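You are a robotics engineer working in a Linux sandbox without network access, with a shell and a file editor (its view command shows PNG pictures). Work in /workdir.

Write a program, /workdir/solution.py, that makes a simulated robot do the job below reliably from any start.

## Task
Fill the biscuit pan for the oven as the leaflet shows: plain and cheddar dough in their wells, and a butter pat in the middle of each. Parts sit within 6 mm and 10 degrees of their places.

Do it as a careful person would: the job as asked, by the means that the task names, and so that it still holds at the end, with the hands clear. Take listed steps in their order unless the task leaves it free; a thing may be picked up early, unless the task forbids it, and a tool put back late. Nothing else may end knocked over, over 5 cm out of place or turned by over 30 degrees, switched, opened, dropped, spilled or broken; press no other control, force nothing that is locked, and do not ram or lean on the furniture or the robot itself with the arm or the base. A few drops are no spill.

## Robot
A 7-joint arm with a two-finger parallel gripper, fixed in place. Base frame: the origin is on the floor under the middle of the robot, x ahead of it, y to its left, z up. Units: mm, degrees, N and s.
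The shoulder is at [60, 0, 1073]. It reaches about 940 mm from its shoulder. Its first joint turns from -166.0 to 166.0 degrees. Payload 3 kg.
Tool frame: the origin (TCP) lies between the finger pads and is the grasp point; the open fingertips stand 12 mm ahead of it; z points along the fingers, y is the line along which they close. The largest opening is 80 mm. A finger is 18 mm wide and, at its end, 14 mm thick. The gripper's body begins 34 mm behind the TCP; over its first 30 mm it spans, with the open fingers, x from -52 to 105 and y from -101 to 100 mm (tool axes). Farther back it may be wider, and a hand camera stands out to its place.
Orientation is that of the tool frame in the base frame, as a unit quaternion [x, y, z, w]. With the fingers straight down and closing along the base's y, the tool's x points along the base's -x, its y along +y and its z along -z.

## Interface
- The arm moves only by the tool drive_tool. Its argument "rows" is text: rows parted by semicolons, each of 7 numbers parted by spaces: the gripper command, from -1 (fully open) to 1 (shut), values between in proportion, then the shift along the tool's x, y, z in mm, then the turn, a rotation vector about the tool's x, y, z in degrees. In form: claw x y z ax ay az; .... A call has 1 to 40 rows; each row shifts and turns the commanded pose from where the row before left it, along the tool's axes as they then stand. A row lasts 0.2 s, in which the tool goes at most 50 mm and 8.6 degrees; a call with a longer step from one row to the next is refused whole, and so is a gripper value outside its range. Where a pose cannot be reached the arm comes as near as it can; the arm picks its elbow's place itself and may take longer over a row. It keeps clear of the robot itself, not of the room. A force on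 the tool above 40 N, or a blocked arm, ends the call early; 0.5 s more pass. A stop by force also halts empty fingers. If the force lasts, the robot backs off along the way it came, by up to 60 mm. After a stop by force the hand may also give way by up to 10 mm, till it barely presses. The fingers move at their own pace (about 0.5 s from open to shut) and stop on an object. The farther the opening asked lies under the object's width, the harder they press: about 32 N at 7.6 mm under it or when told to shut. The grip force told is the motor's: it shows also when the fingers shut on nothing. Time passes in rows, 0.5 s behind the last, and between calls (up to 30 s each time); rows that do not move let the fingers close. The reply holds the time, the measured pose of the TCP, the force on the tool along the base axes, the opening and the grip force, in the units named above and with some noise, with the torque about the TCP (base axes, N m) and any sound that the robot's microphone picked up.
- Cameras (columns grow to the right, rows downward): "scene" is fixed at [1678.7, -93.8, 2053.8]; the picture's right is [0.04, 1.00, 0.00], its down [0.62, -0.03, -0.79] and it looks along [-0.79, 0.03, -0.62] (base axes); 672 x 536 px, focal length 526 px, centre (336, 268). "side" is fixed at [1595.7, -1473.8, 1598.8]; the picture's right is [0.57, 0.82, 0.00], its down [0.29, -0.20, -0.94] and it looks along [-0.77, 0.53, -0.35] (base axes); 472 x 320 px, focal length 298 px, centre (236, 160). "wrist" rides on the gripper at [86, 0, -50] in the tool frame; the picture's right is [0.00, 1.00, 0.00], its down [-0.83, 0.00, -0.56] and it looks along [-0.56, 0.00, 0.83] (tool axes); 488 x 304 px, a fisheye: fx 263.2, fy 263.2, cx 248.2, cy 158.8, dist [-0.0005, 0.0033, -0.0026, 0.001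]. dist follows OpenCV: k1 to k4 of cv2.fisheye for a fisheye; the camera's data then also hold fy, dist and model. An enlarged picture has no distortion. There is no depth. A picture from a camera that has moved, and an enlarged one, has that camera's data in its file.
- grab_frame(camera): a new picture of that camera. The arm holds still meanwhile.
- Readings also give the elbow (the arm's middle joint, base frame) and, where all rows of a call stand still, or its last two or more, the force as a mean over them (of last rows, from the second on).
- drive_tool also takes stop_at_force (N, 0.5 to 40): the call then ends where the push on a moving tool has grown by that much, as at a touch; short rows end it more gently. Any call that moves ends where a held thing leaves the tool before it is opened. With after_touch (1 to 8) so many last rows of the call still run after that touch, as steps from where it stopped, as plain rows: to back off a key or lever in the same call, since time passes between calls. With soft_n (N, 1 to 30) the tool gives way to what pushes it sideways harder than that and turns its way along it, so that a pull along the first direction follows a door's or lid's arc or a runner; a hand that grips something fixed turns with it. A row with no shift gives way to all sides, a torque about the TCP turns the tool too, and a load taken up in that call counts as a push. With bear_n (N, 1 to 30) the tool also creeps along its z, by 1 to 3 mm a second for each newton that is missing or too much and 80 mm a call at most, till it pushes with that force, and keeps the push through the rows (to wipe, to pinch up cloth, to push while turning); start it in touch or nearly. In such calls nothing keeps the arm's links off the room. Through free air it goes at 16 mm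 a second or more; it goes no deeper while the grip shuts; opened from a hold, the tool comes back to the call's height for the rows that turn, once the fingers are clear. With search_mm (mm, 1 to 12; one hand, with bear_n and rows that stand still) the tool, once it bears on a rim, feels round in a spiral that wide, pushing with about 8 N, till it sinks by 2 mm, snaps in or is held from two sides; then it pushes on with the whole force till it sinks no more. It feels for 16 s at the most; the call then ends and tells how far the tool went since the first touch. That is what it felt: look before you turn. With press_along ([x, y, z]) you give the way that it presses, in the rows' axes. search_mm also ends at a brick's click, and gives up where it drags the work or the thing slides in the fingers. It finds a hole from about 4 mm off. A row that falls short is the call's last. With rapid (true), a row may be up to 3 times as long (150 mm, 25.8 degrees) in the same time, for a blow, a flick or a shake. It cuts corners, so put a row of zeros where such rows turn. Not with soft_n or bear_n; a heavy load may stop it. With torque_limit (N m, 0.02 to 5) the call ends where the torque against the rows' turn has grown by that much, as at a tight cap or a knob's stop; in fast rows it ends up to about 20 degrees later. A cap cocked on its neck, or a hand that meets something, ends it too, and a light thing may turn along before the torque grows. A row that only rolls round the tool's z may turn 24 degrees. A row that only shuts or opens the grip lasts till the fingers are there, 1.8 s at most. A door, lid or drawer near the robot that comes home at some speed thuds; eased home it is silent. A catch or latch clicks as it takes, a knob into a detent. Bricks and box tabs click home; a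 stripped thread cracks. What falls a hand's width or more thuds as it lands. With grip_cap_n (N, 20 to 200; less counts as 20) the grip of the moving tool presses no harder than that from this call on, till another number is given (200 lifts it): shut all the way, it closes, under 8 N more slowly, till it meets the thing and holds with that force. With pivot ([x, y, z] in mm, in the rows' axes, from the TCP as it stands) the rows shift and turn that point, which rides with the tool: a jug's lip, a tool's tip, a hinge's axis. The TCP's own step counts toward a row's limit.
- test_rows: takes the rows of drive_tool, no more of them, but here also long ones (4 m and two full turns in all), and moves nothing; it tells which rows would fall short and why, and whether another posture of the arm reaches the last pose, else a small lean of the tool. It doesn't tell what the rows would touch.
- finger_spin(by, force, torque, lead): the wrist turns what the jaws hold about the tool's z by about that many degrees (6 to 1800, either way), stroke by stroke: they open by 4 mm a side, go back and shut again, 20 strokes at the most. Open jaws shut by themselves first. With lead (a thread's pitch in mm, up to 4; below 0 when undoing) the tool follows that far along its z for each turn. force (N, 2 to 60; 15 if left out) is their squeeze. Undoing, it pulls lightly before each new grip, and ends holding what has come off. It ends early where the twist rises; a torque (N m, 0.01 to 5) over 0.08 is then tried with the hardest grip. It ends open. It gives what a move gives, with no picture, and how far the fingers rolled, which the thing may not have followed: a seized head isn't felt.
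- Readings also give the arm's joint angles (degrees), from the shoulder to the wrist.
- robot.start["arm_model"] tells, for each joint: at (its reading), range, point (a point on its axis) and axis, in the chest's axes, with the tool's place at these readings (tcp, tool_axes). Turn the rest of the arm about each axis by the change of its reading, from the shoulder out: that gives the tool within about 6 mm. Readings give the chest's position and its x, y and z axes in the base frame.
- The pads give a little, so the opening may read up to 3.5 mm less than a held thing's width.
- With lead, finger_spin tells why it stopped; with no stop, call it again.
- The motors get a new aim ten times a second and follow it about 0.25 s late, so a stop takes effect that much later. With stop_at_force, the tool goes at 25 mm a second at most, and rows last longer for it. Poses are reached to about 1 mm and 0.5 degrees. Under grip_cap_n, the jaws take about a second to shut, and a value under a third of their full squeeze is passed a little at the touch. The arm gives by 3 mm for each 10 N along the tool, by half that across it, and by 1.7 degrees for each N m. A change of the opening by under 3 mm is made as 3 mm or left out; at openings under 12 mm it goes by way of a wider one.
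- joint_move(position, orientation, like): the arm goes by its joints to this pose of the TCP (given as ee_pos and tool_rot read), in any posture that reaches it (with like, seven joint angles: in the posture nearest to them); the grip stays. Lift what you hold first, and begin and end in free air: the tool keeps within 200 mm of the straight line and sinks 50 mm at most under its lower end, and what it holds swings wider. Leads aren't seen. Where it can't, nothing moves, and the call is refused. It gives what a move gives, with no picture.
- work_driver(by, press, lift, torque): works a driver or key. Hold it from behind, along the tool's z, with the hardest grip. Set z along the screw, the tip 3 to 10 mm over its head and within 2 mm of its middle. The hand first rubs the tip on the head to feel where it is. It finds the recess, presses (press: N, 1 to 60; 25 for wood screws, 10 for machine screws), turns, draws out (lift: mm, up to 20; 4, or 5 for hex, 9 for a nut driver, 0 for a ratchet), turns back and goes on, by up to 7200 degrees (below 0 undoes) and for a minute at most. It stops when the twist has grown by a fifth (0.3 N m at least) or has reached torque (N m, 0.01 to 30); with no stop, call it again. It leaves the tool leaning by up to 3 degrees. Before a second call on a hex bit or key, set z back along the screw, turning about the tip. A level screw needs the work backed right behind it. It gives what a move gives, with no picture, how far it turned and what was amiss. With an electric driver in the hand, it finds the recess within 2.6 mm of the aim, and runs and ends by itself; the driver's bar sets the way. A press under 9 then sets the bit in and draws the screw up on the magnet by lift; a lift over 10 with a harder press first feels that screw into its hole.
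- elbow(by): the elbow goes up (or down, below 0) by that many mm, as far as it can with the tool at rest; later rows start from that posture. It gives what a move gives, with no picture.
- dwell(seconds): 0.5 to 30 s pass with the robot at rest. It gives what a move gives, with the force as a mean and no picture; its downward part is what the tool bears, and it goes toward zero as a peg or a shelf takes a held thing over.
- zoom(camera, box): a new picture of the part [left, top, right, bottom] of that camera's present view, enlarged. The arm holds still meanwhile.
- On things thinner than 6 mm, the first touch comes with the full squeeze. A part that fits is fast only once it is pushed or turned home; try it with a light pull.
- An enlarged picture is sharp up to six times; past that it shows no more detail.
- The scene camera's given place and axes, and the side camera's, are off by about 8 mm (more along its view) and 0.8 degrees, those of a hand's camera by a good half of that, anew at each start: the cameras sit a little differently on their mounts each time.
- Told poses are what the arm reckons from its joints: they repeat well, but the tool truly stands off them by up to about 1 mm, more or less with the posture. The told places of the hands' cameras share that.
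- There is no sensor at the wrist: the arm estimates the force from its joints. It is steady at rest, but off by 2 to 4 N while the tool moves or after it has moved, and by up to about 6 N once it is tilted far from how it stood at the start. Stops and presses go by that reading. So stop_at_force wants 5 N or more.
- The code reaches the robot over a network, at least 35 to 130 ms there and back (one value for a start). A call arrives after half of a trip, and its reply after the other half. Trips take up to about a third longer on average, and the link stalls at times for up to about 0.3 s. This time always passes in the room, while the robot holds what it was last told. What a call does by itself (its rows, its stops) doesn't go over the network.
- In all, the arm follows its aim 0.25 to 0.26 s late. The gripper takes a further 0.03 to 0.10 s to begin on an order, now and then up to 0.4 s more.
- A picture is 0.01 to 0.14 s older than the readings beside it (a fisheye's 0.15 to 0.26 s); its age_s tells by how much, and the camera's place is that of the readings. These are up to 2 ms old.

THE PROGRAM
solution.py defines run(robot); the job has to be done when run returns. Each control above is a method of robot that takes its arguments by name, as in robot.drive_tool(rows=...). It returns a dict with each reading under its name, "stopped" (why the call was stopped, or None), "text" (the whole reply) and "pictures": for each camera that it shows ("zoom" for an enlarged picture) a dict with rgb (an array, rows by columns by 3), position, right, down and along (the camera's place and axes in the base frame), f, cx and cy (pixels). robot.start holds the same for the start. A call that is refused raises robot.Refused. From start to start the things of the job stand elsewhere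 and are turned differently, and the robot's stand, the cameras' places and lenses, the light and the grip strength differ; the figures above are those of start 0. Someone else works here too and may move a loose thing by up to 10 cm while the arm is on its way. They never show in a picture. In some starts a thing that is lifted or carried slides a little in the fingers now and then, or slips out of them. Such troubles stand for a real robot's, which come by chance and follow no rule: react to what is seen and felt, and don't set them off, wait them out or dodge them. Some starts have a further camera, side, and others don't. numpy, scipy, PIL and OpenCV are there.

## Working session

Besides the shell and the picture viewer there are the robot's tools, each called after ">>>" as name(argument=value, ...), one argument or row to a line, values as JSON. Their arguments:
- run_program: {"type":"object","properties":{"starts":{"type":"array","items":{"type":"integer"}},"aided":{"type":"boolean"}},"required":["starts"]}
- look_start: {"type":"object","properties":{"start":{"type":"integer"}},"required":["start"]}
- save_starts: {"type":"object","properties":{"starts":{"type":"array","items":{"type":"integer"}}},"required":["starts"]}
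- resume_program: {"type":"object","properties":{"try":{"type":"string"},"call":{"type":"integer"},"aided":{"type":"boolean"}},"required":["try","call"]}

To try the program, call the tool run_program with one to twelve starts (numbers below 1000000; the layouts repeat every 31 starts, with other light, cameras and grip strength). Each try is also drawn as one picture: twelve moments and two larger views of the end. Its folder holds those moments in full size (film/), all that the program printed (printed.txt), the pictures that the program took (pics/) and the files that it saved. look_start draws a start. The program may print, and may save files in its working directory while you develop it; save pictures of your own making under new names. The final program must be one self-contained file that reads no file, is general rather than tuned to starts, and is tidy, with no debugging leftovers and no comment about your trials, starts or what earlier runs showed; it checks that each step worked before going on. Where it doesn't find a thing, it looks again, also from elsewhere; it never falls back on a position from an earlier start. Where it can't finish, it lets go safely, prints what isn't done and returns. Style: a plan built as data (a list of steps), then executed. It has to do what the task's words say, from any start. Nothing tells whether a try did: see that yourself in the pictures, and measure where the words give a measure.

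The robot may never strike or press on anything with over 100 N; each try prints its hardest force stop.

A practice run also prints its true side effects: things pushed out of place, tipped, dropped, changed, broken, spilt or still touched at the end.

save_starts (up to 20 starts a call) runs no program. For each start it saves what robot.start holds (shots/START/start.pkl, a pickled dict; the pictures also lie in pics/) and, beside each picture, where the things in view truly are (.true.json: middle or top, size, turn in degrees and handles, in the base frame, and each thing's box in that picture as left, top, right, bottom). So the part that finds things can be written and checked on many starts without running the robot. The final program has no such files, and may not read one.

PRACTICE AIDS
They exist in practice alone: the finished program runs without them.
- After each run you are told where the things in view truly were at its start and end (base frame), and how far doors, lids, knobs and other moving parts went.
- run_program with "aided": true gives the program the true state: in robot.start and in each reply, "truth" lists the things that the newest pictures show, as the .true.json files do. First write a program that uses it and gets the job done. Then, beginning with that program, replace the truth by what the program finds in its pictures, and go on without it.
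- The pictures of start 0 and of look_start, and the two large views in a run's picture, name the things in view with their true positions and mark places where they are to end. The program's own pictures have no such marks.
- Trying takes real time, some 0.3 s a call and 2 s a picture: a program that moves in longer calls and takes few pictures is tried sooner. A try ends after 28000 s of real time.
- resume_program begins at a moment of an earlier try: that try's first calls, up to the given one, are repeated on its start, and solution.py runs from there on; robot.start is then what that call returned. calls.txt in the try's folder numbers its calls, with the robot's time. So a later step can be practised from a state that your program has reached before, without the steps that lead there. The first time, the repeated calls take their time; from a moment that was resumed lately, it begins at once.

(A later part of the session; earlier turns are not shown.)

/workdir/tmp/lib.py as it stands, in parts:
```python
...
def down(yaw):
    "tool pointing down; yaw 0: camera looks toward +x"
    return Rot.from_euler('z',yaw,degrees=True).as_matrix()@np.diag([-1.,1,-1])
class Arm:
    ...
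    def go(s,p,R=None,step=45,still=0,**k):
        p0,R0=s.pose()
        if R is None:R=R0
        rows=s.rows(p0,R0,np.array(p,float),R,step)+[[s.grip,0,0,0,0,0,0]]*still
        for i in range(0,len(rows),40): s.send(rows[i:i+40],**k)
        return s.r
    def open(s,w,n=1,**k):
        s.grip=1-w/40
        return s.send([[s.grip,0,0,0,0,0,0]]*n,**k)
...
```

>>> run_program(
  starts=[0,1,6,14],
  aided=true,
)

```text
start 0: the program ran to its end; ended at 5 s after 6 calls; force stops 0; side effects: none; picture: runs/004_start0/film.png
truly, at the start (base frame, mm): cast iron biscuit pan middle [470.0, 405.0, 748.0], turned 0.0 degrees; plain dough round middle [654.0, 262.0, 762.0], turned 87.0 degrees; butter pat middle [330.0, 363.0, 746.0], turned -176.0 degrees; plain dough round middle [724.0, 379.0, 762.0], turned -130.0 degrees; butter pat middle [267.0, 461.0, 753.0], turned 1.0 degrees; cheddar dough round middle [729.0, 258.0, 762.0], turned -12.0 degrees; butter pat middle [323.0, 488.0, 753.0], turned -1.0 degrees; plain dough round middle [724.0, 464.0, 762.0], turned -30.0 degrees; butter pat middle [267.0, 515.0, 753.0], turned 2.0 degrees; cheddar dough round middle [623.0, 346.0, 762.0], turned -175.0 degrees; butter pat middle [323.0, 542.0, 753.0], turned -3.0 degrees; plain dough round middle [639.0, 431.0, 762.0], turned -172.0 degrees; butter pat middle [267.0, 569.0, 753.0], turned 3.0 degrees; cheddar dough round middle [655.0, 555.0, 760.0], turned 105.0 degrees; butter pat middle [323.0, 596.0, 753.0], turned -4.0 degrees; butter slab middle [295.0, 515.0, 743.0], turned 0.0 degrees
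truly, at the end (base frame, mm): cast iron biscuit pan middle [470.0, 405.0, 748.0], turned 0.0 degrees; plain dough round middle [654.0, 262.0, 762.0], turned 87.0 degrees; butter pat middle [330.0, 363.0, 746.0], turned -176.0 degrees; plain dough round middle [724.0, 379.0, 762.0], turned -130.0 degrees; butter pat middle [267.0, 461.0, 753.0], turned 1.0 degrees; cheddar dough round middle [729.0, 258.0, 762.0], turned -12.0 degrees; butter pat middle [323.0, 488.0, 753.0], turned -1.0 degrees; plain dough round middle [724.0, 464.0, 762.0], turned -30.0 degrees; butter pat middle [267.0, 515.0, 753.0], turned 2.0 degrees; cheddar dough round middle [623.0, 346.0, 762.0], turned -175.0 degrees; butter pat middle [323.0, 542.0, 753.0], turned -3.0 degrees; plain dough round middle [639.0, 431.0, 762.0], turned -172.0 degrees; butter pat middle [267.0, 569.0, 753.0], turned 3.0 degrees; cheddar dough round middle [655.0, 555.0, 760.0], turned 105.0 degrees; butter pat middle [323.0, 596.0, 753.0], turned -4.0 degrees; leaflet middle [590.0, 747.0, 873.0], turned 5.0 degrees
[{'name': 'cast iron biscuit pan', 'centre': [470.0, 405.0, 748.0], 'size': [212.0, 301.0, 17.0], 'yaw': 0.0, 'tilt': 0, 'foot_top_z': [740.0, 757.0]}, {'name': 'plain dough round', 'centre': [654.0, 262.0, 762.0], 'size': [54.0, 54.0, 28.0], 'yaw': 87.0, 'tilt': 0, 'foot_top_z': [748.0, 776.0]}]
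t: 3.3
ee_pos: [529.7, 530.4, 1048.3]
tool_rot: [0.708, -0.706, -0.002, 0.0]
force: [-1.7, -1.6, 0.7]
mean force: [-0.95, -1.24, 0.82]
torque: [0.08, -0.21, -0.05]
width: 80.1
grasp_force: 0.0
joint angles: [53.6, 30.5, -6.9, 78.8, 3.9, 70.9, -43.8]
elbow: [204.9, 179.9, 1304.1]
joints allow a turn about the tool's z of: [170.0, -170.0]
chest position: [0.1, 0.1, 1073.1]
chest axes: [[1.0, 0.0, 0.0], [0.0, 1.0, 0.0], [0.0, 0.0, 1.0]]
t: 5.1
ee_pos: [650.1, 529.9, 1011.2]
tool_rot: [0.708, -0.707, 0.002, -0.002]
force: [-0.4, -0.4, 0.3]
torque: [0.05, 0.04, -0.05]
width: 80.1
grasp_force: 0.0
joint angles: [43.5, 62.2, -5.1, 29.7, 4.4, 88.0, -49.1]
elbow: [295.1, 214.0, 1148.0]
out of reach, approached as far as the arm can: row 4 (row 4: the arm is stretched; short by 11.0 mm and 0.0 degrees)
joints allow a turn about the tool's z of: [170.0, -160.0]
chest position: [0.2, 0.1, 1073.1]
chest axes: [[1.0, -0.0001, 0.0], [0.0001, 1.0, 0.0], [0.0, 0.0, 1.0]]

start 1: the program ran to its end; ended at 6 s after 6 calls; force stops 0; side effects: none; picture: runs/004_start1/film.png
truly, at the start (base frame, mm): cast iron biscuit pan middle [470.0, 354.0, 748.0], turned 0.0 degrees; plain dough round middle [736.0, 188.0, 762.0], turned -86.0 degrees; butter pat middle [316.0, 318.0, 746.0], turned -12.0 degrees; plain dough round middle [719.0, 343.0, 762.0], turned -127.0 degrees; butter pat middle [267.0, 411.0, 753.0], turned 1.0 degrees; cheddar dough round middle [621.0, 181.0, 762.0], turned -176.0 degrees; butter pat middle [323.0, 438.0, 753.0], turned -1.0 degrees; plain dough round middle [714.0, 428.0, 762.0], turned -27.0 degrees; butter pat middle [267.0, 465.0, 753.0], turned 2.0 degrees; cheddar dough round middle [624.0, 274.0, 762.0], turned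 83.0 degrees; butter pat middle [323.0, 492.0, 753.0], turned -3.0 degrees; plain dough round middle [633.0, 380.0, 762.0], turned 73.0 degrees; butter pat middle [207.0, 518.0, 746.0], turned -63.0 degrees; cheddar dough round middle [632.0, 505.0, 762.0], turned -86.0 degrees; butter pat middle [323.0, 546.0, 753.0], turned -4.0 degrees
truly, at the end (base frame, mm): cast iron biscuit pan middle [470.0, 354.0, 748.0], turned 0.0 degrees; plain dough round middle [736.0, 188.0, 762.0], turned -86.0 degrees; butter pat middle [316.0, 318.0, 746.0], turned -12.0 degrees; plain dough round middle [719.0, 343.0, 762.0], turned -127.0 degrees; butter pat middle [267.0, 411.0, 753.0], turned 1.0 degrees; cheddar dough round middle [621.0, 181.0, 762.0], turned -176.0 degrees; butter pat middle [323.0, 438.0, 753.0], turned -1.0 degrees; plain dough round middle [714.0, 428.0, 762.0], turned -27.0 degrees; butter pat middle [267.0, 465.0, 753.0], turned 2.0 degrees; cheddar dough round middle [624.0, 274.0, 762.0], turned 83.0 degrees; butter pat middle [323.0, 492.0, 753.0], turned -3.0 degrees; plain dough round middle [633.0, 380.0, 762.0], turned 73.0 degrees; butter pat middle [207.0, 518.0, 746.0], turned -63.0 degrees; cheddar dough round middle [632.0, 505.0, 762.0], turned -86.0 degrees; butter pat middle [323.0, 546.0, 753.0], turned -4.0 degrees; pastry board middle [677.0, 341.0, 744.0], turned 3.0 degrees
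[{'name': 'cast iron biscuit pan', 'centre': [470.0, 354.0, 748.0], 'size': [212.0, 301.0, 17.0], 'yaw': 0.0, 'tilt': 0, 'foot_top_z': [740.0, 757.0]}, {'name': 'plain dough round', 'centre': [736.0, 188.0, 762.0], 'size': [54.0, 54.0, 28.0], 'yaw': -86.0, 'tilt': 0, 'foot_top_z': [748.0, 776.0]}]
t: 3.4
ee_pos: [530.3, 479.5, 1048.1]
tool_rot: [0.708, -0.707, 0.0, 0.001]
force: [-1.4, 2.9, -0.4]
mean force: [-0.43, 1.6, 0.15]
torque: [-0.32, -0.23, 0.02]
width: 79.9
grasp_force: 0.0
joint angles: [30.0, 23.9, 18.6, 90.5, -8.1, 67.1, -39.7]
elbow: [219.0, 123.0, 1330.1]
joints allow a turn about the tool's z of: [160.0, -190.0]
chest position: [-0.1, 0.0, 1073.1]
chest axes: [[1.0, 0.0, 0.0], [0.0, 1.0, 0.0], [0.0, 0.0, 1.0]]
t: 5.3
ee_pos: [660.2, 479.9, 1008.9]
tool_rot: [0.708, -0.706, -0.001, -0.002]
force: [0.0, 2.6, -0.5]
mean force: [0.17, 1.93, 0.06]
torque: [-0.24, 0.06, -0.07]
width: 79.9
grasp_force: 0.1
joint angles: [30.1, 47.7, 15.1, 57.0, -11.4, 76.3, -47.0]
elbow: [297.9, 163.0, 1227.1]
joints allow a turn about the tool's z of: [170.0, -170.0]
chest position: [-0.1, 0.0, 1073.1]
chest axes: [[1.0, 0.0, 0.0], [0.0, 1.0, 0.0], [0.0, 0.0, 1.0]]

start 6: the program ran to its end; ended at 5 s after 6 calls; force stops 0; side effects: none; picture: runs/004_start6/film.png
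truly, at the start (base frame, mm): cast iron biscuit pan middle [618.0, -117.0, 748.0], turned -45.0 degrees; plain dough round middle [596.0, -376.0, 760.0], turned -26.0 degrees; butter pat middle [478.0, -21.0, 746.0], turned -78.0 degrees; plain dough round middle [780.0, -314.0, 762.0], turned -175.0 degrees; butter pat middle [501.0, 84.0, 753.0], turned -43.0 degrees; cheddar dough round middle [720.0, -374.0, 762.0], turned -125.0 degrees; butter pat middle [560.0, 65.0, 753.0], turned -45.0 degrees; plain dough round middle [878.0, -236.0, 762.0], turned 20.0 degrees; butter pat middle [538.0, 123.0, 753.0], turned -42.0 degrees; cheddar dough round middle [691.0, -285.0, 762.0], turned -25.0 degrees; butter pat middle [597.0, 104.0, 753.0], turned -46.0 degrees; plain dough round middle [751.0, -225.0, 762.0], turned 25.0 degrees; butter pat middle [576.0, 162.0, 753.0], turned -40.0 degrees; cheddar dough round middle [865.0, -118.0, 754.0], turned 1.0 degrees; butter pat middle [635.0, 143.0, 753.0], turned -47.0 degrees
truly, at the end (base frame, mm): cast iron biscuit pan middle [618.0, -117.0, 748.0], turned -45.0 degrees; plain dough round middle [596.0, -376.0, 760.0], turned -26.0 degrees; butter pat middle [478.0, -21.0, 746.0], turned -78.0 degrees; plain dough round middle [780.0, -314.0, 762.0], turned -175.0 degrees; butter pat middle [501.0, 84.0, 753.0], turned -43.0 degrees; cheddar dough round middle [720.0, -374.0, 762.0], turned -125.0 degrees; butter pat middle [560.0, 65.0, 753.0], turned -45.0 degrees; plain dough round middle [878.0, -236.0, 762.0], turned 20.0 degrees; butter pat middle [538.0, 123.0, 753.0], turned -42.0 degrees; cheddar dough round middle [691.0, -285.0, 762.0], turned -25.0 degrees; butter pat middle [597.0, 104.0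, 753.0], turned -46.0 degrees; plain dough round middle [751.0, -225.0, 762.0], turned 25.0 degrees; butter pat middle [576.0, 162.0, 753.0], turned -40.0 degrees; cheddar dough round middle [865.0, -118.0, 754.0], turned 1.0 degrees; butter pat middle [635.0, 143.0, 753.0], turned -47.0 degrees; pastry board middle [751.0, -284.0, 744.0], turned -45.0 degrees
[{'name': 'cast iron biscuit pan', 'centre': [618.0, -117.0, 748.0], 'size': [212.0, 301.0, 17.0], 'yaw': -45.0, 'tilt': 0, 'foot_top_z': [740.0, 757.0]}, {'name': 'plain dough round', 'centre': [596.0, -376.0, 760.0], 'size': [54.0, 54.0, 28.0], 'yaw': -26.0, 'tilt': 17, 'foot_top_z': [737.0, 784.0]}]
t: 3.5
ee_pos: [749.0, -70.7, 1048.9]
tool_rot: [-0.381, 0.925, 0.002, 0.001]
force: [-1.3, 0.0, 0.0]
mean force: [-0.52, 0.13, -0.31]
torque: [-0.14, -0.09, -0.19]
width: 79.9
grasp_force: 0.0
joint angles: [-25.3, 29.0, 24.8, 83.9, -12.2, 69.8, -43.9]
elbow: [272.9, -62.2, 1313.1]
joints allow a turn about the tool's z of: [170.0, -180.0]
chest position: [0.1, -0.0, 1073.1]
chest axes: [[1.0, 0.0001, 0.0], [-0.0001, 1.0, 0.0], [0.0, 0.0, 1.0]]
t: 5.3
ee_pos: [837.5, -158.2, 1010.0]
tool_rot: [-0.384, 0.923, -0.003, 0.0]
force: [-0.5, 0.4, 1.2]
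torque: [-0.14, -0.05, -0.05]
width: 79.9
grasp_force: 0.1
joint angles: [-16.1, 65.2, 18.0, 25.4, -16.5, 90.3, -53.8]
elbow: [374.1, -63.9, 1133.9]
out of reach, approached as far as the arm can: row 4 (row 4: the arm is stretched; short by 6.0 mm and 0.0 degrees)
joints allow a turn about the tool's z of: [170.0, -150.0]
chest position: [0.1, -0.0, 1073.1]
chest axes: [[1.0, 0.0, 0.0], [0.0, 1.0, 0.0], [0.0, 0.0, 1.0]]

start 14: the program ran to its end; ended at 5 s after 6 calls; force stops 0; side effects: none; picture: runs/004_start14/film.png
truly, at the start (base frame, mm): cast iron biscuit pan middle [370.0, 454.0, 748.0], turned 0.0 degrees; plain dough round middle [636.0, 255.0, 761.0], turned -5.0 degrees; butter pat middle [211.0, 488.0, 753.0], turned 3.0 degrees; plain dough round middle [557.0, 640.0, 754.0], turned -168.0 degrees; butter pat middle [154.0, 511.0, 753.0], turned 4.0 degrees; cheddar dough round middle [530.0, 267.0, 762.0], turned 64.0 degrees; butter pat middle [208.0, 542.0, 753.0], turned 2.0 degrees; plain dough round middle [624.0, 514.0, 762.0], turned -30.0 degrees; butter pat middle [151.0, 565.0, 753.0], turned 5.0 degrees; cheddar dough round middle [540.0, 387.0, 762.0], turned 20.0 degrees; butter pat middle [205.0, 596.0, 753.0], turned 1.0 degrees; plain dough round middle [540.0, 472.0, 762.0], turned 70.0 degrees; butter pat middle [168.0, 722.0, 746.0], turned -139.0 degrees; cheddar dough round middle [540.0, 557.0, 762.0], turned 120.0 degrees; butter pat middle [202.0, 649.0, 753.0], turned 0.0 degrees; butter slab middle [178.0, 567.0, 743.0], turned 3.0 degrees
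truly, at the end (base frame, mm): cast iron biscuit pan middle [370.0, 454.0, 748.0], turned 0.0 degrees; plain dough round middle [636.0, 255.0, 761.0], turned -5.0 degrees; butter pat middle [211.0, 488.0, 753.0], turned 3.0 degrees; plain dough round middle [557.0, 640.0, 754.0], turned -168.0 degrees; butter pat middle [154.0, 511.0, 753.0], turned 4.0 degrees; cheddar dough round middle [530.0, 267.0, 762.0], turned 64.0 degrees; butter pat middle [208.0, 542.0, 753.0], turned 2.0 degrees; plain dough round middle [624.0, 514.0, 762.0], turned -30.0 degrees; butter pat middle [151.0, 565.0, 753.0], turned 5.0 degrees; cheddar dough round middle [540.0, 387.0, 762.0], turned 20.0 degrees; butter pat middle [205.0, 596.0, 753.0], turned 1.0 degrees; plain dough round middle [540.0, 472.0, 762.0], turned 70.0 degrees; butter pat middle [168.0, 722.0, 746.0], turned -139.0 degrees; cheddar dough round middle [540.0, 557.0, 762.0], turned 120.0 degrees; butter pat middle [202.0, 649.0, 753.0], turned 0.0 degrees; pastry board middle [582.0, 430.0, 744.0], turned 0.0 degrees
[{'name': 'cast iron biscuit pan', 'centre': [370.0, 454.0, 748.0], 'size': [212.0, 301.0, 17.0], 'yaw': 0.0, 'tilt': 0, 'foot_top_z': [740.0, 757.0]}, {'name': 'plain dough round', 'centre': [636.0, 255.0, 761.0], 'size': [54.0, 54.0, 28.0], 'yaw': -5.0, 'tilt': 17, 'foot_top_z': [738.0, 783.0]}]
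t: 3.4
ee_pos: [429.9, 579.6, 1048.2]
tool_rot: [0.708, -0.706, -0.001, -0.001]
force: [-0.8, 0.3, -0.4]
mean force: [-0.67, 0.18, -0.54]
torque: [0.03, -0.02, 0.1]
width: 80.0
grasp_force: 0.2
joint angles: [54.6, 25.9, 3.5, 86.0, -1.6, 68.1, -31.8]
elbow: [179.0, 176.0, 1321.0]
joints allow a turn about the tool's z of: [160.0, -190.0]
chest position: [0.2, 0.1, 1072.9]
chest axes: [[1.0, 0.0, 0.0], [0.0, 1.0, 0.0], [0.0, 0.0, 1.0]]
t: 5.2
ee_pos: [559.4, 579.1, 1007.8]
tool_rot: [0.708, -0.706, 0.001, 0.001]
force: [-0.6, 0.6, -0.8]
mean force: [-0.4, 0.83, -0.8]
torque: [-0.09, -0.04, -0.03]
width: 80.0
grasp_force: 0.1
joint angles: [49.5, 46.0, -0.5, 58.8, 0.3, 75.3, -41.0]
elbow: [245.0, 216.0, 1233.0]
joints allow a turn about the tool's z of: [170.0, -180.0]
chest position: [0.2, 0.1, 1072.9]
chest axes: [[1.0, 0.0, 0.0], [0.0, 1.0, 0.0], [0.0, 0.0, 1.0]]
```

```bash
cd /workdir; ls runs/004_start0/pics; python3 -c "
import cv2,numpy as np
rows=[]
for k in ['003','006']:
    rows.append(np.hstack([cv2.imread(f'runs/004_start{s}/pics/{k}_zoom.png')[::-1,::-1] for s in (0,1,6,14)]))
cv2.imwrite('tmp/a.png',np.vstack(rows))"
```

```text
000_scene.json
000_scene.png
000_side.json
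000_side.png
000_wrist.json
000_wrist.png
002_wrist.json
002_wrist.png
003_zoom.json
003_zoom.png
006_wrist.json
006_wrist.png
007_zoom.json
007_zoom.png[ WARN:0@0.036] global loadsave.cpp:275 findDecoder imread_('runs/004_start0/pics/006_zoom.png'): can't open/read file: check file path/integrity
Traceback (most recent call last):
  File "<string>", line 5, in <module>
    rows.append(np.hstack([cv2.imread(f'runs/004_start{s}/pics/{k}_zoom.png')[::-1,::-1] for s in (0,1,6,14)]))
                           ~~~~~~~~~~~~~~~~~~~~~~~~~~~~~~~~~~~~~~~~~~~~~~~~~~^^^^^^^^^^^
TypeError: 'NoneType' object is not subscriptable
```

View /workdir/tmp/a.png

```text
The path /workdir/tmp/a.png does not exist. Please provide a valid path.
```

```bash
cd /workdir; python3 -c "
import cv2,numpy as np,glob
rows=[]
for k in [0,1]:
    rows.append(np.hstack([cv2.imread(sorted(glob.glob(f'runs/004_start{s}/pics/*_zoom.png'))[k])[::-1,::-1] for s in (0,1,6,14)]))
cv2.imwrite('tmp/a.png',np.vstack(rows))"; cat runs/004_start0/calls.txt; ls runs/004_start1/pics
```

```text
1 3.3 s drive_tool
2 3.4 s grab_frame
3 3.5 s zoom
4 5.1 s drive_tool
5 5.1 s grab_frame
6 5.2 s zoom
000_scene.json
000_scene.png
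000_side.json
000_side.png
000_wrist.json
000_wrist.png
002_wrist.json
002_wrist.png
003_zoom.json
003_zoom.png
006_wrist.json
006_wrist.png
007_zoom.json
007_zoom.png
```

View /workdir/tmp/a.png

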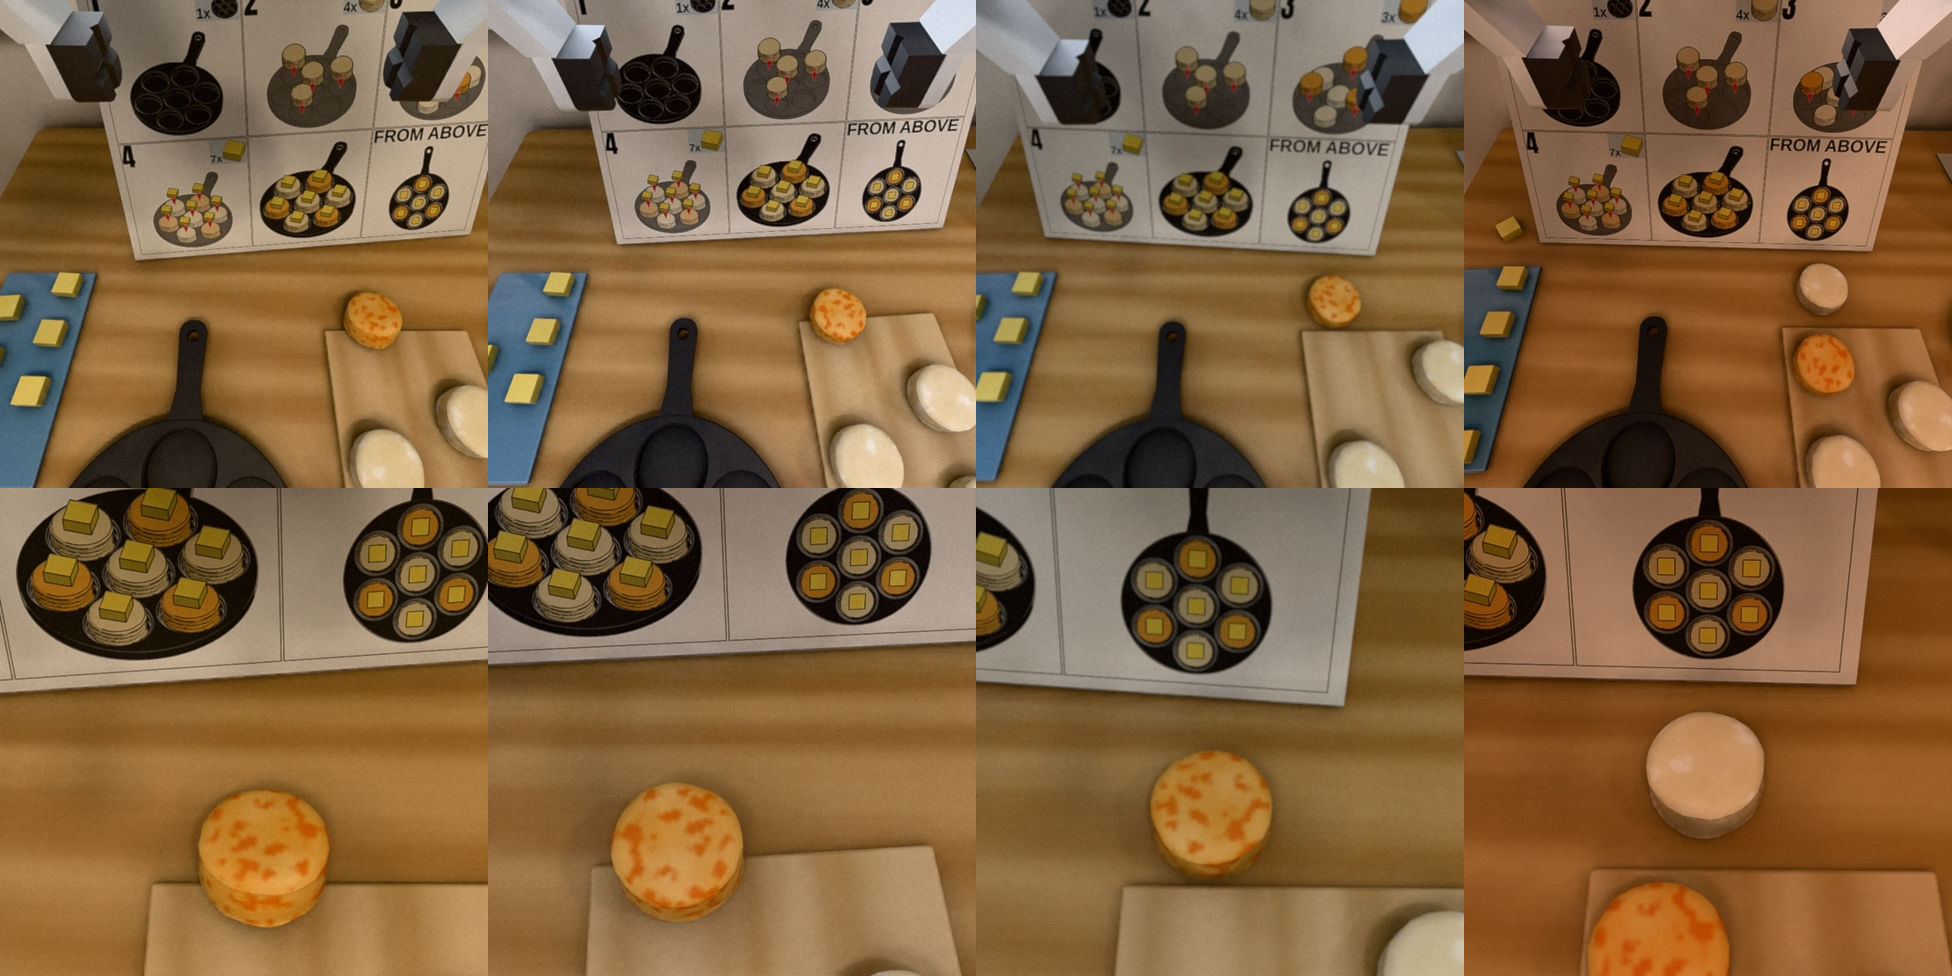

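```bash
cd /workdir; cat > tmp/t.py <<'E'
import json,numpy as np,glob
import matplotlib
E
cat > tmp/t.py <<'E'
import json,numpy as np,glob,cv2
img=np.full((1100,1400,3),255,np.uint8)
def P(p): return (int(700+p[0]*1.8),int(750-p[1]*1.8))
for i in range(31):
    T={}
    for f in glob.glob(f'shots/{i}/pics/*.true.json'):
        for t in json.load(open(f))['things']: T[(t['name'],tuple(t['centre']))]=t
    T=list(T.values())
    pan=[t for t in T if 'pan' in t['name']][0]
    a=np.radians(pan['yaw']);Z=np.array([[np.cos(a),-np.sin(a)],[np.sin(a),np.cos(a)]])
    c=np.array(pan['centre'][:2])-Z@[0,44.5]
    D=[t for t in T if 'dough' in t['name']];B=[t for t in T if 'pat' in t['name'].split()]
    rad=lambda t:int(np.hypot(t['centre'][0]-60,t['centre'][1]))
    md=min(np.hypot(*(np.array(a['centre'][:2])-b['centre'][:2])) for a in D for b in D if a is not b)
    mb=min(np.hypot(*(np.array(a['centre'][:2])-b['centre'][:2])) for a in B for b in B if a is not b)
    print(i,'maxr',sorted(map(rad,D))[-3:],max(map(rad,B)),'minr',min(map(rad,B)),'mind',int(md),int(mb),'tilt D',[(t['tilt'],t['centre'][2]) for t in D if t['tilt']],'B',[(t['tilt'],t['centre'][2]) for t in B if t['tilt']], len(B))
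    for t in T:
        q=Z.T@(np.array(t['centre'][:2])-c)
        if t in D: cv2.circle(img,P(q),48,(0,0,255) if t['tilt'] else (0,150,0),1)
        elif t in B: cv2.circle(img,P(q),20,(0,0,255) if t['tilt'] else (150,0,0),1)
        elif t is not pan: print('     ',t['name'],q.round(),t['size'],t['yaw']-pan['yaw'],t['foot_top_z'])
cv2.circle(img,P((0,0)),190,(0,0,0),2)
for x in range(-400,401,100): cv2.line(img,P((x,-200)),P((x,420)),(200,200,200))
for y in range(-200,401,100): cv2.line(img,P((-400,y)),P((400,y)),(200,200,200))
cv2.imwrite('tmp/a.png',img)
E
python3 tmp/t.py; grep -h -A0 -o '"name": "leaflet"[^}]*' -r shots runs | head
```

```text
0 maxr [764, 810, 813] 651 minr 452 mind 75 54 tilt D [(17, 760.0)] B [] 7
      butter slab [-175.  154.] [105.0, 200.0, 7.0] 0.0 [740.0, 747.0]
1 maxr [742, 763, 781] 606 minr 408 mind 85 54 tilt D [] B [] 7
2 maxr [808, 851, 879] 656 minr 511 mind 84 54 tilt D [(13, 759.0), (14, 759.0)] B [(20, 750.0)] 7
      butter slab [-190.  144.] [105.0, 200.0, 7.0] 3.0 [740.0, 747.0]
3 maxr [711, 714, 794] 569 minr 359 mind 89 54 tilt D [(17, 760.0), (12, 758.0)] B [] 7
      butter slab [-175.  156.] [105.0, 200.0, 7.0] 0.0 [740.0, 747.0]
4 maxr [631, 699, 755] 572 minr 346 mind 72 54 tilt D [(17, 760.0)] B [] 7
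      pastry board [217.  45.] [150.0, 335.0, 8.0] 0.0 [740.0, 748.0]
5 maxr [652, 702, 717] 569 minr 327 mind 76 54 tilt D [(12, 759.0)] B [(17, 751.0)] 7
      butter slab [-175.  156.] [105.0, 200.0, 7.0] 0.0 [740.0, 747.0]
6 maxr [785, 813, 851] 592 minr 418 mind 84 53 tilt D [(17, 760.0)] B [] 7
7 maxr [751, 755, 782] 598 minr 390 mind 90 54 tilt D [] B [] 7
      butter slab [-195.  158.] [105.0, 200.0, 7.0] 4.0 [740.0, 747.0]
8 maxr [707, 749, 764] 583 minr 349 mind 93 48 tilt D [(13, 759.0)] B [] 7
      pastry board [218.  32.] [150.0, 335.0, 8.0] -1.0 [740.0, 748.0]
9 maxr [742, 755, 793] 606 minr 397 mind 85 51 tilt D [] B [] 7
      butter slab [-175.  154.] [105.0, 200.0, 7.0] 0.0 [740.0, 747.0]
10 maxr [783, 869, 889] 673 minr 474 mind 73 54 tilt D [(18, 761.0), (15, 760.0)] B [(24, 752.0)] 7
      butter slab [-175.  154.] [105.0, 200.0, 7.0] 0.0 [740.0, 747.0]
11 maxr [793, 832, 880] 646 minr 466 mind 85 54 tilt D [(13, 759.0)] B [(22, 750.0)] 7
12 maxr [712, 724, 808] 628 minr 398 mind 79 62 tilt D [(11, 758.0)] B [(18, 751.0)] 7
      butter slab [-175.  156.] [105.0, 200.0, 7.0] 0.0 [740.0, 747.0]
13 maxr [733, 786, 797] 625 minr 407 mind 85 53 tilt D [(17, 760.0)] B [] 7
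      pastry board [212.  19.] [150.0, 335.0, 8.0] 0.0 [740.0, 748.0]
14 maxr [735, 763, 810] 730 minr 510 mind 84 53 tilt D [(17, 761.0)] B [] 7
      butter slab [-192.  158.] [105.0, 200.0, 7.0] 3.0 [740.0, 747.0]
15 maxr [798, 825, 826] 619 minr 475 mind 84 54 tilt D [(18, 761.0)] B [] 7
      butter slab [-200.  138.] [105.0, 200.0, 7.0] 4.0 [740.0, 747.0]
16 maxr [753, 823, 830] 680 minr 450 mind 85 50 tilt D [(18, 761.0), (15, 760.0)] B [] 7
      butter slab [-175.  156.] [105.0, 200.0, 7.0] 0.0 [740.0, 747.0]
17 maxr [682, 698, 780] 603 minr 386 mind 85 54 tilt D [] B [] 6
      pastry board [212.  20.] [150.0, 335.0, 8.0] 0.0 [740.0, 748.0]
      red measuring spoon [ 373. -130.] [36.0, 19.0, 112.0] -90.0 [731.0, 761.0]
18 maxr [768, 812, 817] 586 minr 390 mind 94 46 tilt D [(11, 758.0)] B [(15, 750.0)] 7
      butter slab [-175.  156.] [105.0, 200.0, 7.0] 0.0 [740.0, 747.0]
19 maxr [721, 733, 769] 632 minr 418 mind 85 54 tilt D [] B [] 7
      butter slab [-175.  156.] [105.0, 200.0, 7.0] 0.0 [740.0, 747.0]
20 maxr [717, 738, 813] 573 minr 340 mind 79 54 tilt D [(17, 760.0)] B [] 7
      butter slab [-175.  154.] [105.0, 200.0, 7.0] 0.0 [740.0, 747.0]
21 maxr [675, 710, 838] 649 minr 447 mind 86 53 tilt D [(14, 760.0), (12, 759.0)] B [(17, 751.0)] 7
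      butter slab [-175.  156.] [105.0, 200.0, 7.0] 0.0 [740.0, 747.0]
22 maxr [694, 733, 805] 553 minr 375 mind 85 51 tilt D [(18, 761.0)] B [(14, 750.0)] 7
      pastry board [205.   5.] [150.0, 335.0, 8.0] -2.0 [740.0, 748.0]
23 maxr [777, 813, 859] 640 minr 441 mind 82 43 tilt D [(15, 760.0), (18, 761.0)] B [] 7
      butter slab [-184.  148.] [105.0, 200.0, 7.0] -2.0 [740.0, 747.0]
24 maxr [732, 755, 792] 561 minr 395 mind 85 54 tilt D [(13, 759.0), (12, 759.0)] B [(25, 752.0)] 7
      pastry board [215.  42.] [150.0, 335.0, 8.0] 3.0 [740.0, 748.0]
25 maxr [708, 763, 803] 657 minr 451 mind 85 43 tilt D [(13, 759.0), (15, 760.0)] B [] 7
      butter slab [-193.  126.] [105.0, 200.0, 7.0] -1.0 [740.0, 747.0]
26 maxr [721, 786, 827] 632 minr 418 mind 85 43 tilt D [(15, 760.0), (17, 760.0), (12, 759.0)] B [] 5
      pastry board [212.  20.] [150.0, 335.0, 8.0] 0.0 [740.0, 748.0]
      red measuring spoon [ 373. -130.] [36.0, 19.0, 112.0] -90.0 [731.0, 761.0]
      green measuring spoon [370. -72.] [29.0, 15.0, 105.0] -90.0 [735.0, 757.0]
27 maxr [784, 858, 872] 673 minr 484 mind 84 54 tilt D [(15, 760.0)] B [] 7
      butter slab [-186.  160.] [105.0, 200.0, 7.0] -2.0 [740.0, 747.0]
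28 maxr [737, 740, 781] 622 minr 389 mind 84 54 tilt D [] B [] 7
29 maxr [766, 801, 863] 578 minr 378 mind 85 49 tilt D [(13, 759.0)] B [(16, 751.0)] 7
      butter slab [-195.  123.] [105.0, 200.0, 7.0] 3.0 [740.0, 747.0]
30 maxr [652, 683, 722] 588 minr 320 mind 85 54 tilt D [(17, 760.0), (17, 760.0)] B [(14, 750.0)] 7
      butter slab [-175.  154.] [105.0, 200.0, 7.0] 0.0 [740.0, 747.0]
```

View /workdir/tmp/a.png

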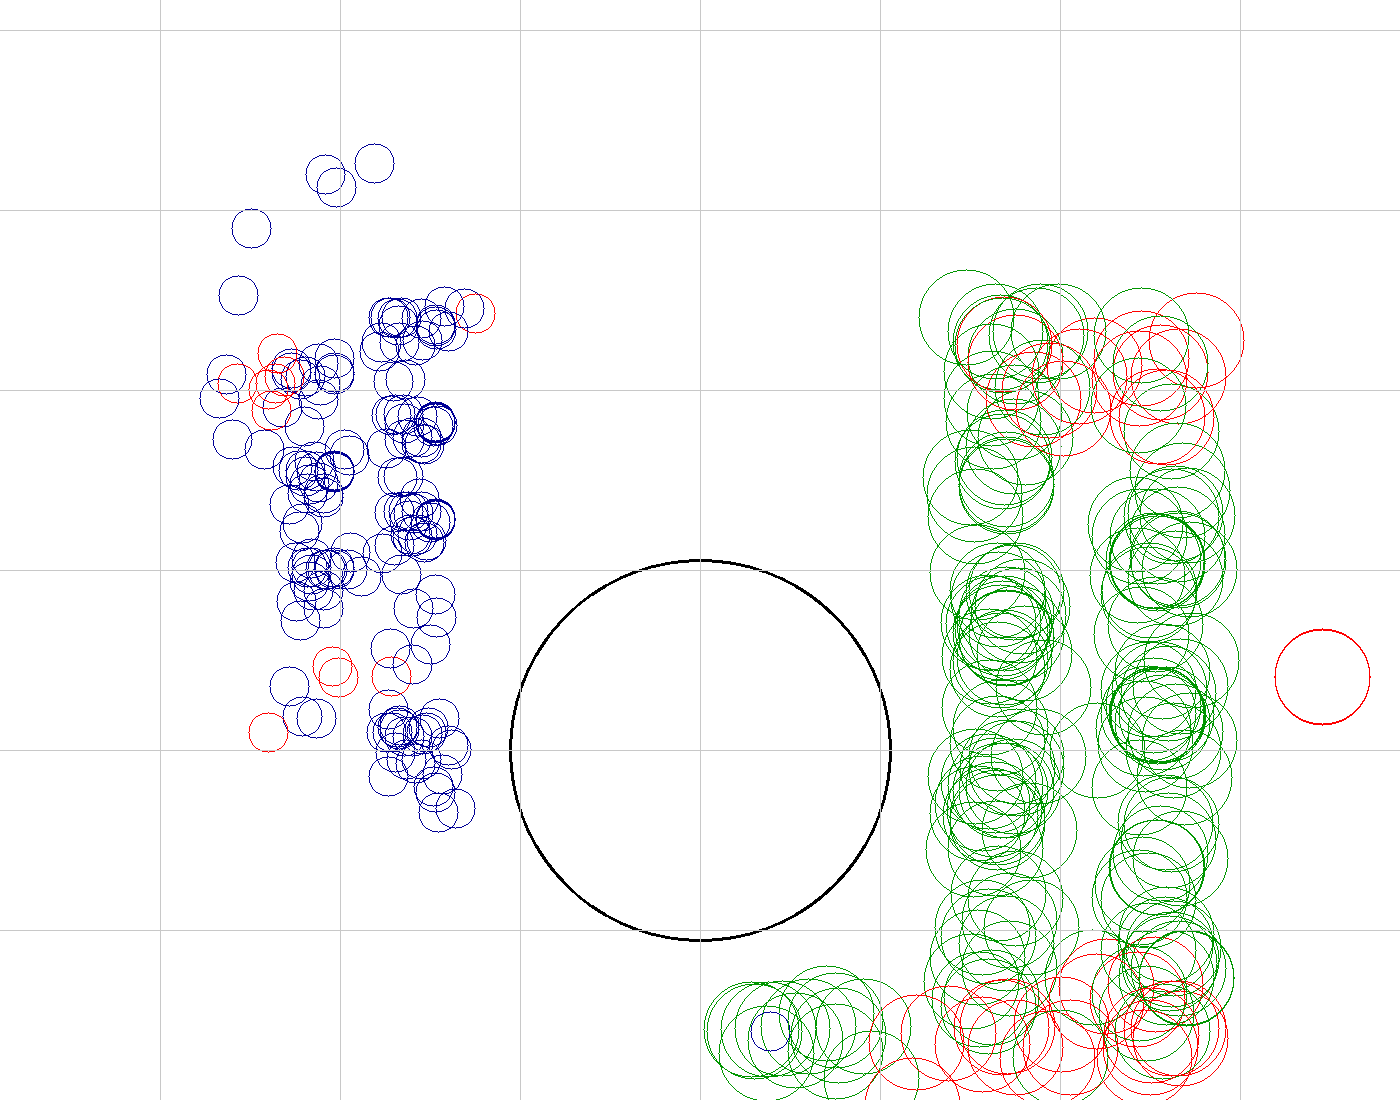

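```bash
cd /workdir; python3 - <<'E'
import json,glob,numpy as np
for i in range(31):
    for f in glob.glob(f'shots/{i}/pics/*.true.json'):
        T=json.load(open(f))['things']
        pan=[t for t in T if 'pan' in t['name']]
        if not pan: continue
        pan=pan[0]
        a=np.radians(pan['yaw']);Z=np.array([[np.cos(a),-np.sin(a)],[np.sin(a),np.cos(a)]])
        c=np.array(pan['centre'][:2])-Z@[0,44.5]
        for t in T:
            q=Z.T@(np.array(t['centre'][:2])-c)
            if 'dough' in t['name'] and q[0]>320: print(i,f,t)
            if 'pat' in t['name'].split() and q[0]>-50: print(i,f,t)
E
cat tmp/lib.py > solution.py; cat >> solution.py <<'E'
def run(robot):
    a=Arm(robot)
    T=robot.start['truth']
    def show(tag):
        print(tag,a.r['ee_pos'],a.r['width'],a.r['grasp_force'],a.r['force'],a.r['stopped'],a.r['t'])
    D=[t for t in T if 'dough' in t['name'] and t['centre'][0]<700 and t['tilt']==0]
    for t,ws in zip(D,[[60,56,53],[59,55,51.5],[60,57,54,51,48,45,40,0]]):
        c=np.array(t['centre']);print(t)
        a.grip=1-68/40
        a.go(c+[0,0,100],down(90),still=1); a.go(c+[0,0,3],down(90),step=25,still=1); show('at')
        for w in ws:
            a.open(w,4); show(w)
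        robot.grab_frame(camera='wrist')
        a.go(c+[0,0,40],down(90),step=15,still=2); show('up')
        r=robot.grab_frame(camera='wrist'); print([x for x in r['truth'] if np.hypot(*(np.array(x['centre'])-c)[:2])<15])
        a.go(c+[0,0,3.5],down(90),step=15,still=1); show('down')
        a.open(68,3); 
        a.go(c+[0,0,100],down(90))
        r=robot.grab_frame(camera='wrist'); print([x for x in r['truth'] if np.hypot(*(np.array(x['centre'])-c)[:2])<15])
    B=[t for t in T if 'butter pat' in t['name']]
    for t,ws in zip(B,[[30,26.5,23.3],[29,25.5,22],[30,27,24,21,18,15,0]]):
        c=np.array(t['centre']);print(t)
        a.grip=1-38/40
        a.go(c+[0,0,100],down(0),still=1); a.go(c+[0,0,8],down(0),step=25,still=1); show('at')
        for w in ws:
            a.open(w,4); show(w)
        robot.grab_frame(camera='wrist')
        a.go(c+[0,0,40],down(0),step=15,still=2); show('up')
        r=robot.grab_frame(camera='wrist'); print([x for x in r['truth'] if np.hypot(*(np.array(x['centre'])-c)[:2])<15])
        a.go(c+[0,0,8.5],down(0),step=15,still=1); show('down')
        a.open(38,3); 
        a.go(c+[0,0,100],down(0))
        r=robot.grab_frame(camera='wrist'); print([x for x in r['truth'] if np.hypot(*(np.array(x['centre'])-c)[:2])<15])
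E
```

```text
13 shots/13/pics/000_wrist.true.json {'name': 'cheddar dough round', 'centre': [790.0, -293.0, 760.0], 'size': [54.0, 54.0, 28.0], 'yaw': 48.0, 'tilt': 17, 'foot_top_z': [739.0, 782.0], 'box': [182, 260, 209, 280]}
13 shots/13/pics/000_side.true.json {'name': 'cheddar dough round', 'centre': [790.0, -293.0, 760.0], 'size': [54.0, 54.0, 28.0], 'yaw': 48.0, 'tilt': 17, 'foot_top_z': [739.0, 782.0], 'box': [348, 231, 364, 245]}
13 shots/13/pics/000_scene.true.json {'name': 'cheddar dough round', 'centre': [790.0, -293.0, 760.0], 'size': [54.0, 54.0, 28.0], 'yaw': 48.0, 'tilt': 17, 'foot_top_z': [739.0, 782.0], 'box': [515, 375, 531, 390]}
15 shots/15/pics/000_wrist.true.json {'name': 'butter pat', 'centre': [564.0, 171.0, 746.0], 'size': [24.0, 24.0, 13.0], 'yaw': -19.0, 'tilt': 0, 'foot_top_z': [740.0, 753.0], 'box': [114, 162, 127, 179]}
15 shots/15/pics/000_side.true.json {'name': 'butter pat', 'centre': [564.0, 171.0, 746.0], 'size': [24.0, 24.0, 13.0], 'yaw': -19.0, 'tilt': 0, 'foot_top_z': [740.0, 753.0], 'box': [296, 209, 303, 215]}
15 shots/15/pics/000_scene.true.json {'name': 'butter pat', 'centre': [564.0, 171.0, 746.0], 'size': [24.0, 24.0, 13.0], 'yaw': -19.0, 'tilt': 0, 'foot_top_z': [740.0, 753.0], 'box': [466, 331, 474, 338]}
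20 shots/20/pics/000_wrist.true.json {'name': 'plain dough round', 'centre': [816.0, 301.0, 760.0], 'size': [54.0, 54.0, 28.0], 'yaw': 92.0, 'tilt': 17, 'foot_top_z': [739.0, 782.0], 'box': [179, 311, 199, 327]}
20 shots/20/pics/000_side.true.json {'name': 'plain dough round', 'centre': [816.0, 301.0, 760.0], 'size': [54.0, 54.0, 28.0], 'yaw': 92.0, 'tilt': 17, 'foot_top_z': [739.0, 782.0], 'box': [412, 185, 422, 191]}
20 shots/20/pics/000_scene.true.json {'name': 'plain dough round', 'centre': [816.0, 301.0, 760.0], 'size': [54.0, 54.0, 28.0], 'yaw': 92.0, 'tilt': 17, 'foot_top_z': [739.0, 782.0], 'box': [522, 374, 541, 391]}
```

>>> run_program(
  starts=[0],
  aided=true,
)

```text
start 0: the program ran to its end; ended at 93 s after 81 calls; force stops 0; side effects: bp round2 broken; bp round4 broken; bp round5 broken; sc spoon3 was pushed out of place; sc spoon2 was pushed out of place; picture: runs/005_start0/film.png
truly, at the start (base frame, mm): cast iron biscuit pan middle [470.0, 405.0, 748.0], turned 0.0 degrees; plain dough round middle [654.0, 262.0, 762.0], turned 87.0 degrees; butter pat middle [330.0, 363.0, 746.0], turned -176.0 degrees; plain dough round middle [724.0, 379.0, 762.0], turned -130.0 degrees; butter pat middle [267.0, 461.0, 753.0], turned 1.0 degrees; cheddar dough round middle [729.0, 258.0, 762.0], turned -12.0 degrees; butter pat middle [323.0, 488.0, 753.0], turned -1.0 degrees; plain dough round middle [724.0, 464.0, 762.0], turned -30.0 degrees; butter pat middle [267.0, 515.0, 753.0], turned 2.0 degrees; cheddar dough round middle [623.0, 346.0, 762.0], turned -175.0 degrees; butter pat middle [323.0, 542.0, 753.0], turned -3.0 degrees; plain dough round middle [639.0, 431.0, 762.0], turned -172.0 degrees; butter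 pat middle [267.0, 569.0, 753.0], turned 3.0 degrees; cheddar dough round middle [655.0, 555.0, 760.0], turned 105.0 degrees; butter pat middle [323.0, 596.0, 753.0], turned -4.0 degrees; butter slab middle [295.0, 515.0, 743.0], turned 0.0 degrees
truly, at the end (base frame, mm): cast iron biscuit pan middle [470.0, 405.0, 748.0], turned 0.0 degrees; plain dough round middle [681.0, 263.0, 762.0], turned 73.0 degrees; butter pat middle [329.0, 364.0, 746.0], turned -180.0 degrees; plain dough round middle [767.0, 375.0, 762.0], turned -138.0 degrees; butter pat middle [266.0, 462.0, 753.0], turned 0.0 degrees; cheddar dough round middle [-4500.0, -8000.0, -59986.0], turned -12.0 degrees; butter pat middle [323.0, 488.0, 753.0], turned 0.0 degrees; plain dough round middle [788.0, 459.0, 775.0], turned -130.0 degrees; butter pat middle [267.0, 515.0, 753.0], turned 2.0 degrees; cheddar dough round middle [-8500.0, -8000.0, -59986.0], turned -175.0 degrees; butter pat middle [323.0, 542.0, 753.0], turned -3.0 degrees; plain dough round middle [-10500.0, -8000.0, -59986.0], turned -172.0 degrees; butter pat middle [267.0, 569.0, 753.0], turned 3.0 degrees; cheddar dough round middle [873.0, 810.0, 767.0], turned 87.0 degrees; butter pat middle [323.0, 596.0, 753.0], turned -4.0 degrees; butter slab middle [295.0, 515.0, 743.0], turned 0.0 degrees
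.0, 753.0]}
at [330.1, 362.2, 754.2] 37.9 0.1 [-2.1, 0.4, 2.4] None 52.5
30 [330.1, 362.1, 754.1] 29.9 0.0 [-2.1, 0.4, 2.3] None 54.1
26.5 [330.1, 362.1, 754.2] 26.9 0.0 [-2.2, 0.4, 2.3] None 55.4
23.3 [330.1, 362.1, 754.2] 23.6 2.5 [-2.3, 0.4, 2.3] None 56.8
up [330.1, 363.6, 786.2] 23.6 2.9 [-1.0, -1.0, 1.4] None 58.4
[{'name': 'butter pat', 'centre': [330.0, 364.0, 779.0], 'size': [24.0, 24.0, 13.0], 'yaw': 180.0, 'tilt': 1, 'foot_top_z': [772.0, 785.0]}]
down [329.7, 363.5, 754.5] 23.6 2.6 [-0.4, -1.7, 0.9] None 59.8
[{'name': 'butter pat', 'centre': [329.0, 364.0, 746.0], 'size': [24.0, 24.0, 13.0], 'yaw': -180.0, 'tilt': 0, 'foot_top_z': [740.0, 753.0]}]
{'name': 'butter pat', 'centre': [267.0, 461.0, 753.0], 'size': [24.0, 24.0, 13.0], 'yaw': 1.0, 'tilt': 0, 'foot_top_z': [747.0, 760.0]}
at [268.0, 460.9, 760.6] 37.6 0.2 [-1.1, -0.9, 1.6] None 65.3
29 [267.9, 460.9, 760.7] 28.6 0.2 [-1.2, -0.8, 1.7] None 66.8
25.5 [267.9, 460.9, 760.7] 25.7 0.0 [-1.1, -0.8, 1.4] None 68.2
22 [267.9, 460.9, 760.7] 23.3 4.7 [-1.1, -0.8, 1.6] None 69.5
up [267.0, 460.7, 792.8] 23.3 5.4 [-1.0, -1.6, 0.8] None 71.1
[{'name': 'butter pat', 'centre': [266.0, 461.0, 786.0], 'size': [24.0, 24.0, 13.0], 'yaw': 0.0, 'tilt': 0, 'foot_top_z': [779.0, 792.0]}]
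down [267.1, 461.2, 762.1] 23.3 5.2 [-2.0, -0.6, 0.0] None 72.5
[{'name': 'butter pat', 'centre': [266.0, 462.0, 753.0], 'size': [24.0, 24.0, 13.0], 'yaw': 0.0, 'tilt': 0, 'foot_top_z': [747.0, 760.0]}]
{'name': 'butter pat', 'centre': [323.0, 488.0, 753.0], 'size': [24.0, 24.0, 13.0], 'yaw': -1.0, 'tilt': 0, 'foot_top_z': [747.0, 760.0]}
at [322.5, 488.2, 760.7] 38.2 0.0 [-1.3, -1.8, 1.3] None 77.6
30 [322.4, 488.1, 760.8] 30.3 0.1 [-1.8, -2.9, 1.3] None 79.1
27 [322.4, 488.2, 760.8] 27.4 0.1 [-1.8, -2.8, 1.3] None 80.5
24 [322.4, 488.2, 760.8] 24.3 0.0 [-1.6, -2.8, 1.3] None 81.8
21 [322.4, 488.2, 760.8] 23.1 6.7 [-1.7, -2.9, 1.5] None 83.3
18 [322.4, 488.2, 760.8] 22.3 16.6 [-1.8, -2.9, 1.3] None 84.8
15 [322.4, 488.2, 760.8] 21.8 29.9 [-1.6, -2.9, 1.4] None 86.2
0 [322.4, 488.2, 760.8] 21.8 29.9 [-1.7, -2.8, 1.4] None 87.5
up [323.4, 487.4, 793.3] 21.8 30.0 [0.8, -1.7, 0.7] None 89.1
[{'name': 'butter pat', 'centre': [323.0, 488.0, 786.0], 'size': [24.0, 24.0, 13.0], 'yaw': 0.0, 'tilt': 1, 'foot_top_z': [779.0, 793.0]}]
down [323.1, 488.0, 761.2] 21.8 29.5 [0.4, -1.1, 0.0] None 90.5
[{'name': 'butter pat', 'centre': [323.0, 488.0, 753.0], 'size': [24.0, 24.0, 13.0], 'yaw': 0.0, 'tilt': 0, 'foot_top_z': [747.0, 760.0]}]
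```

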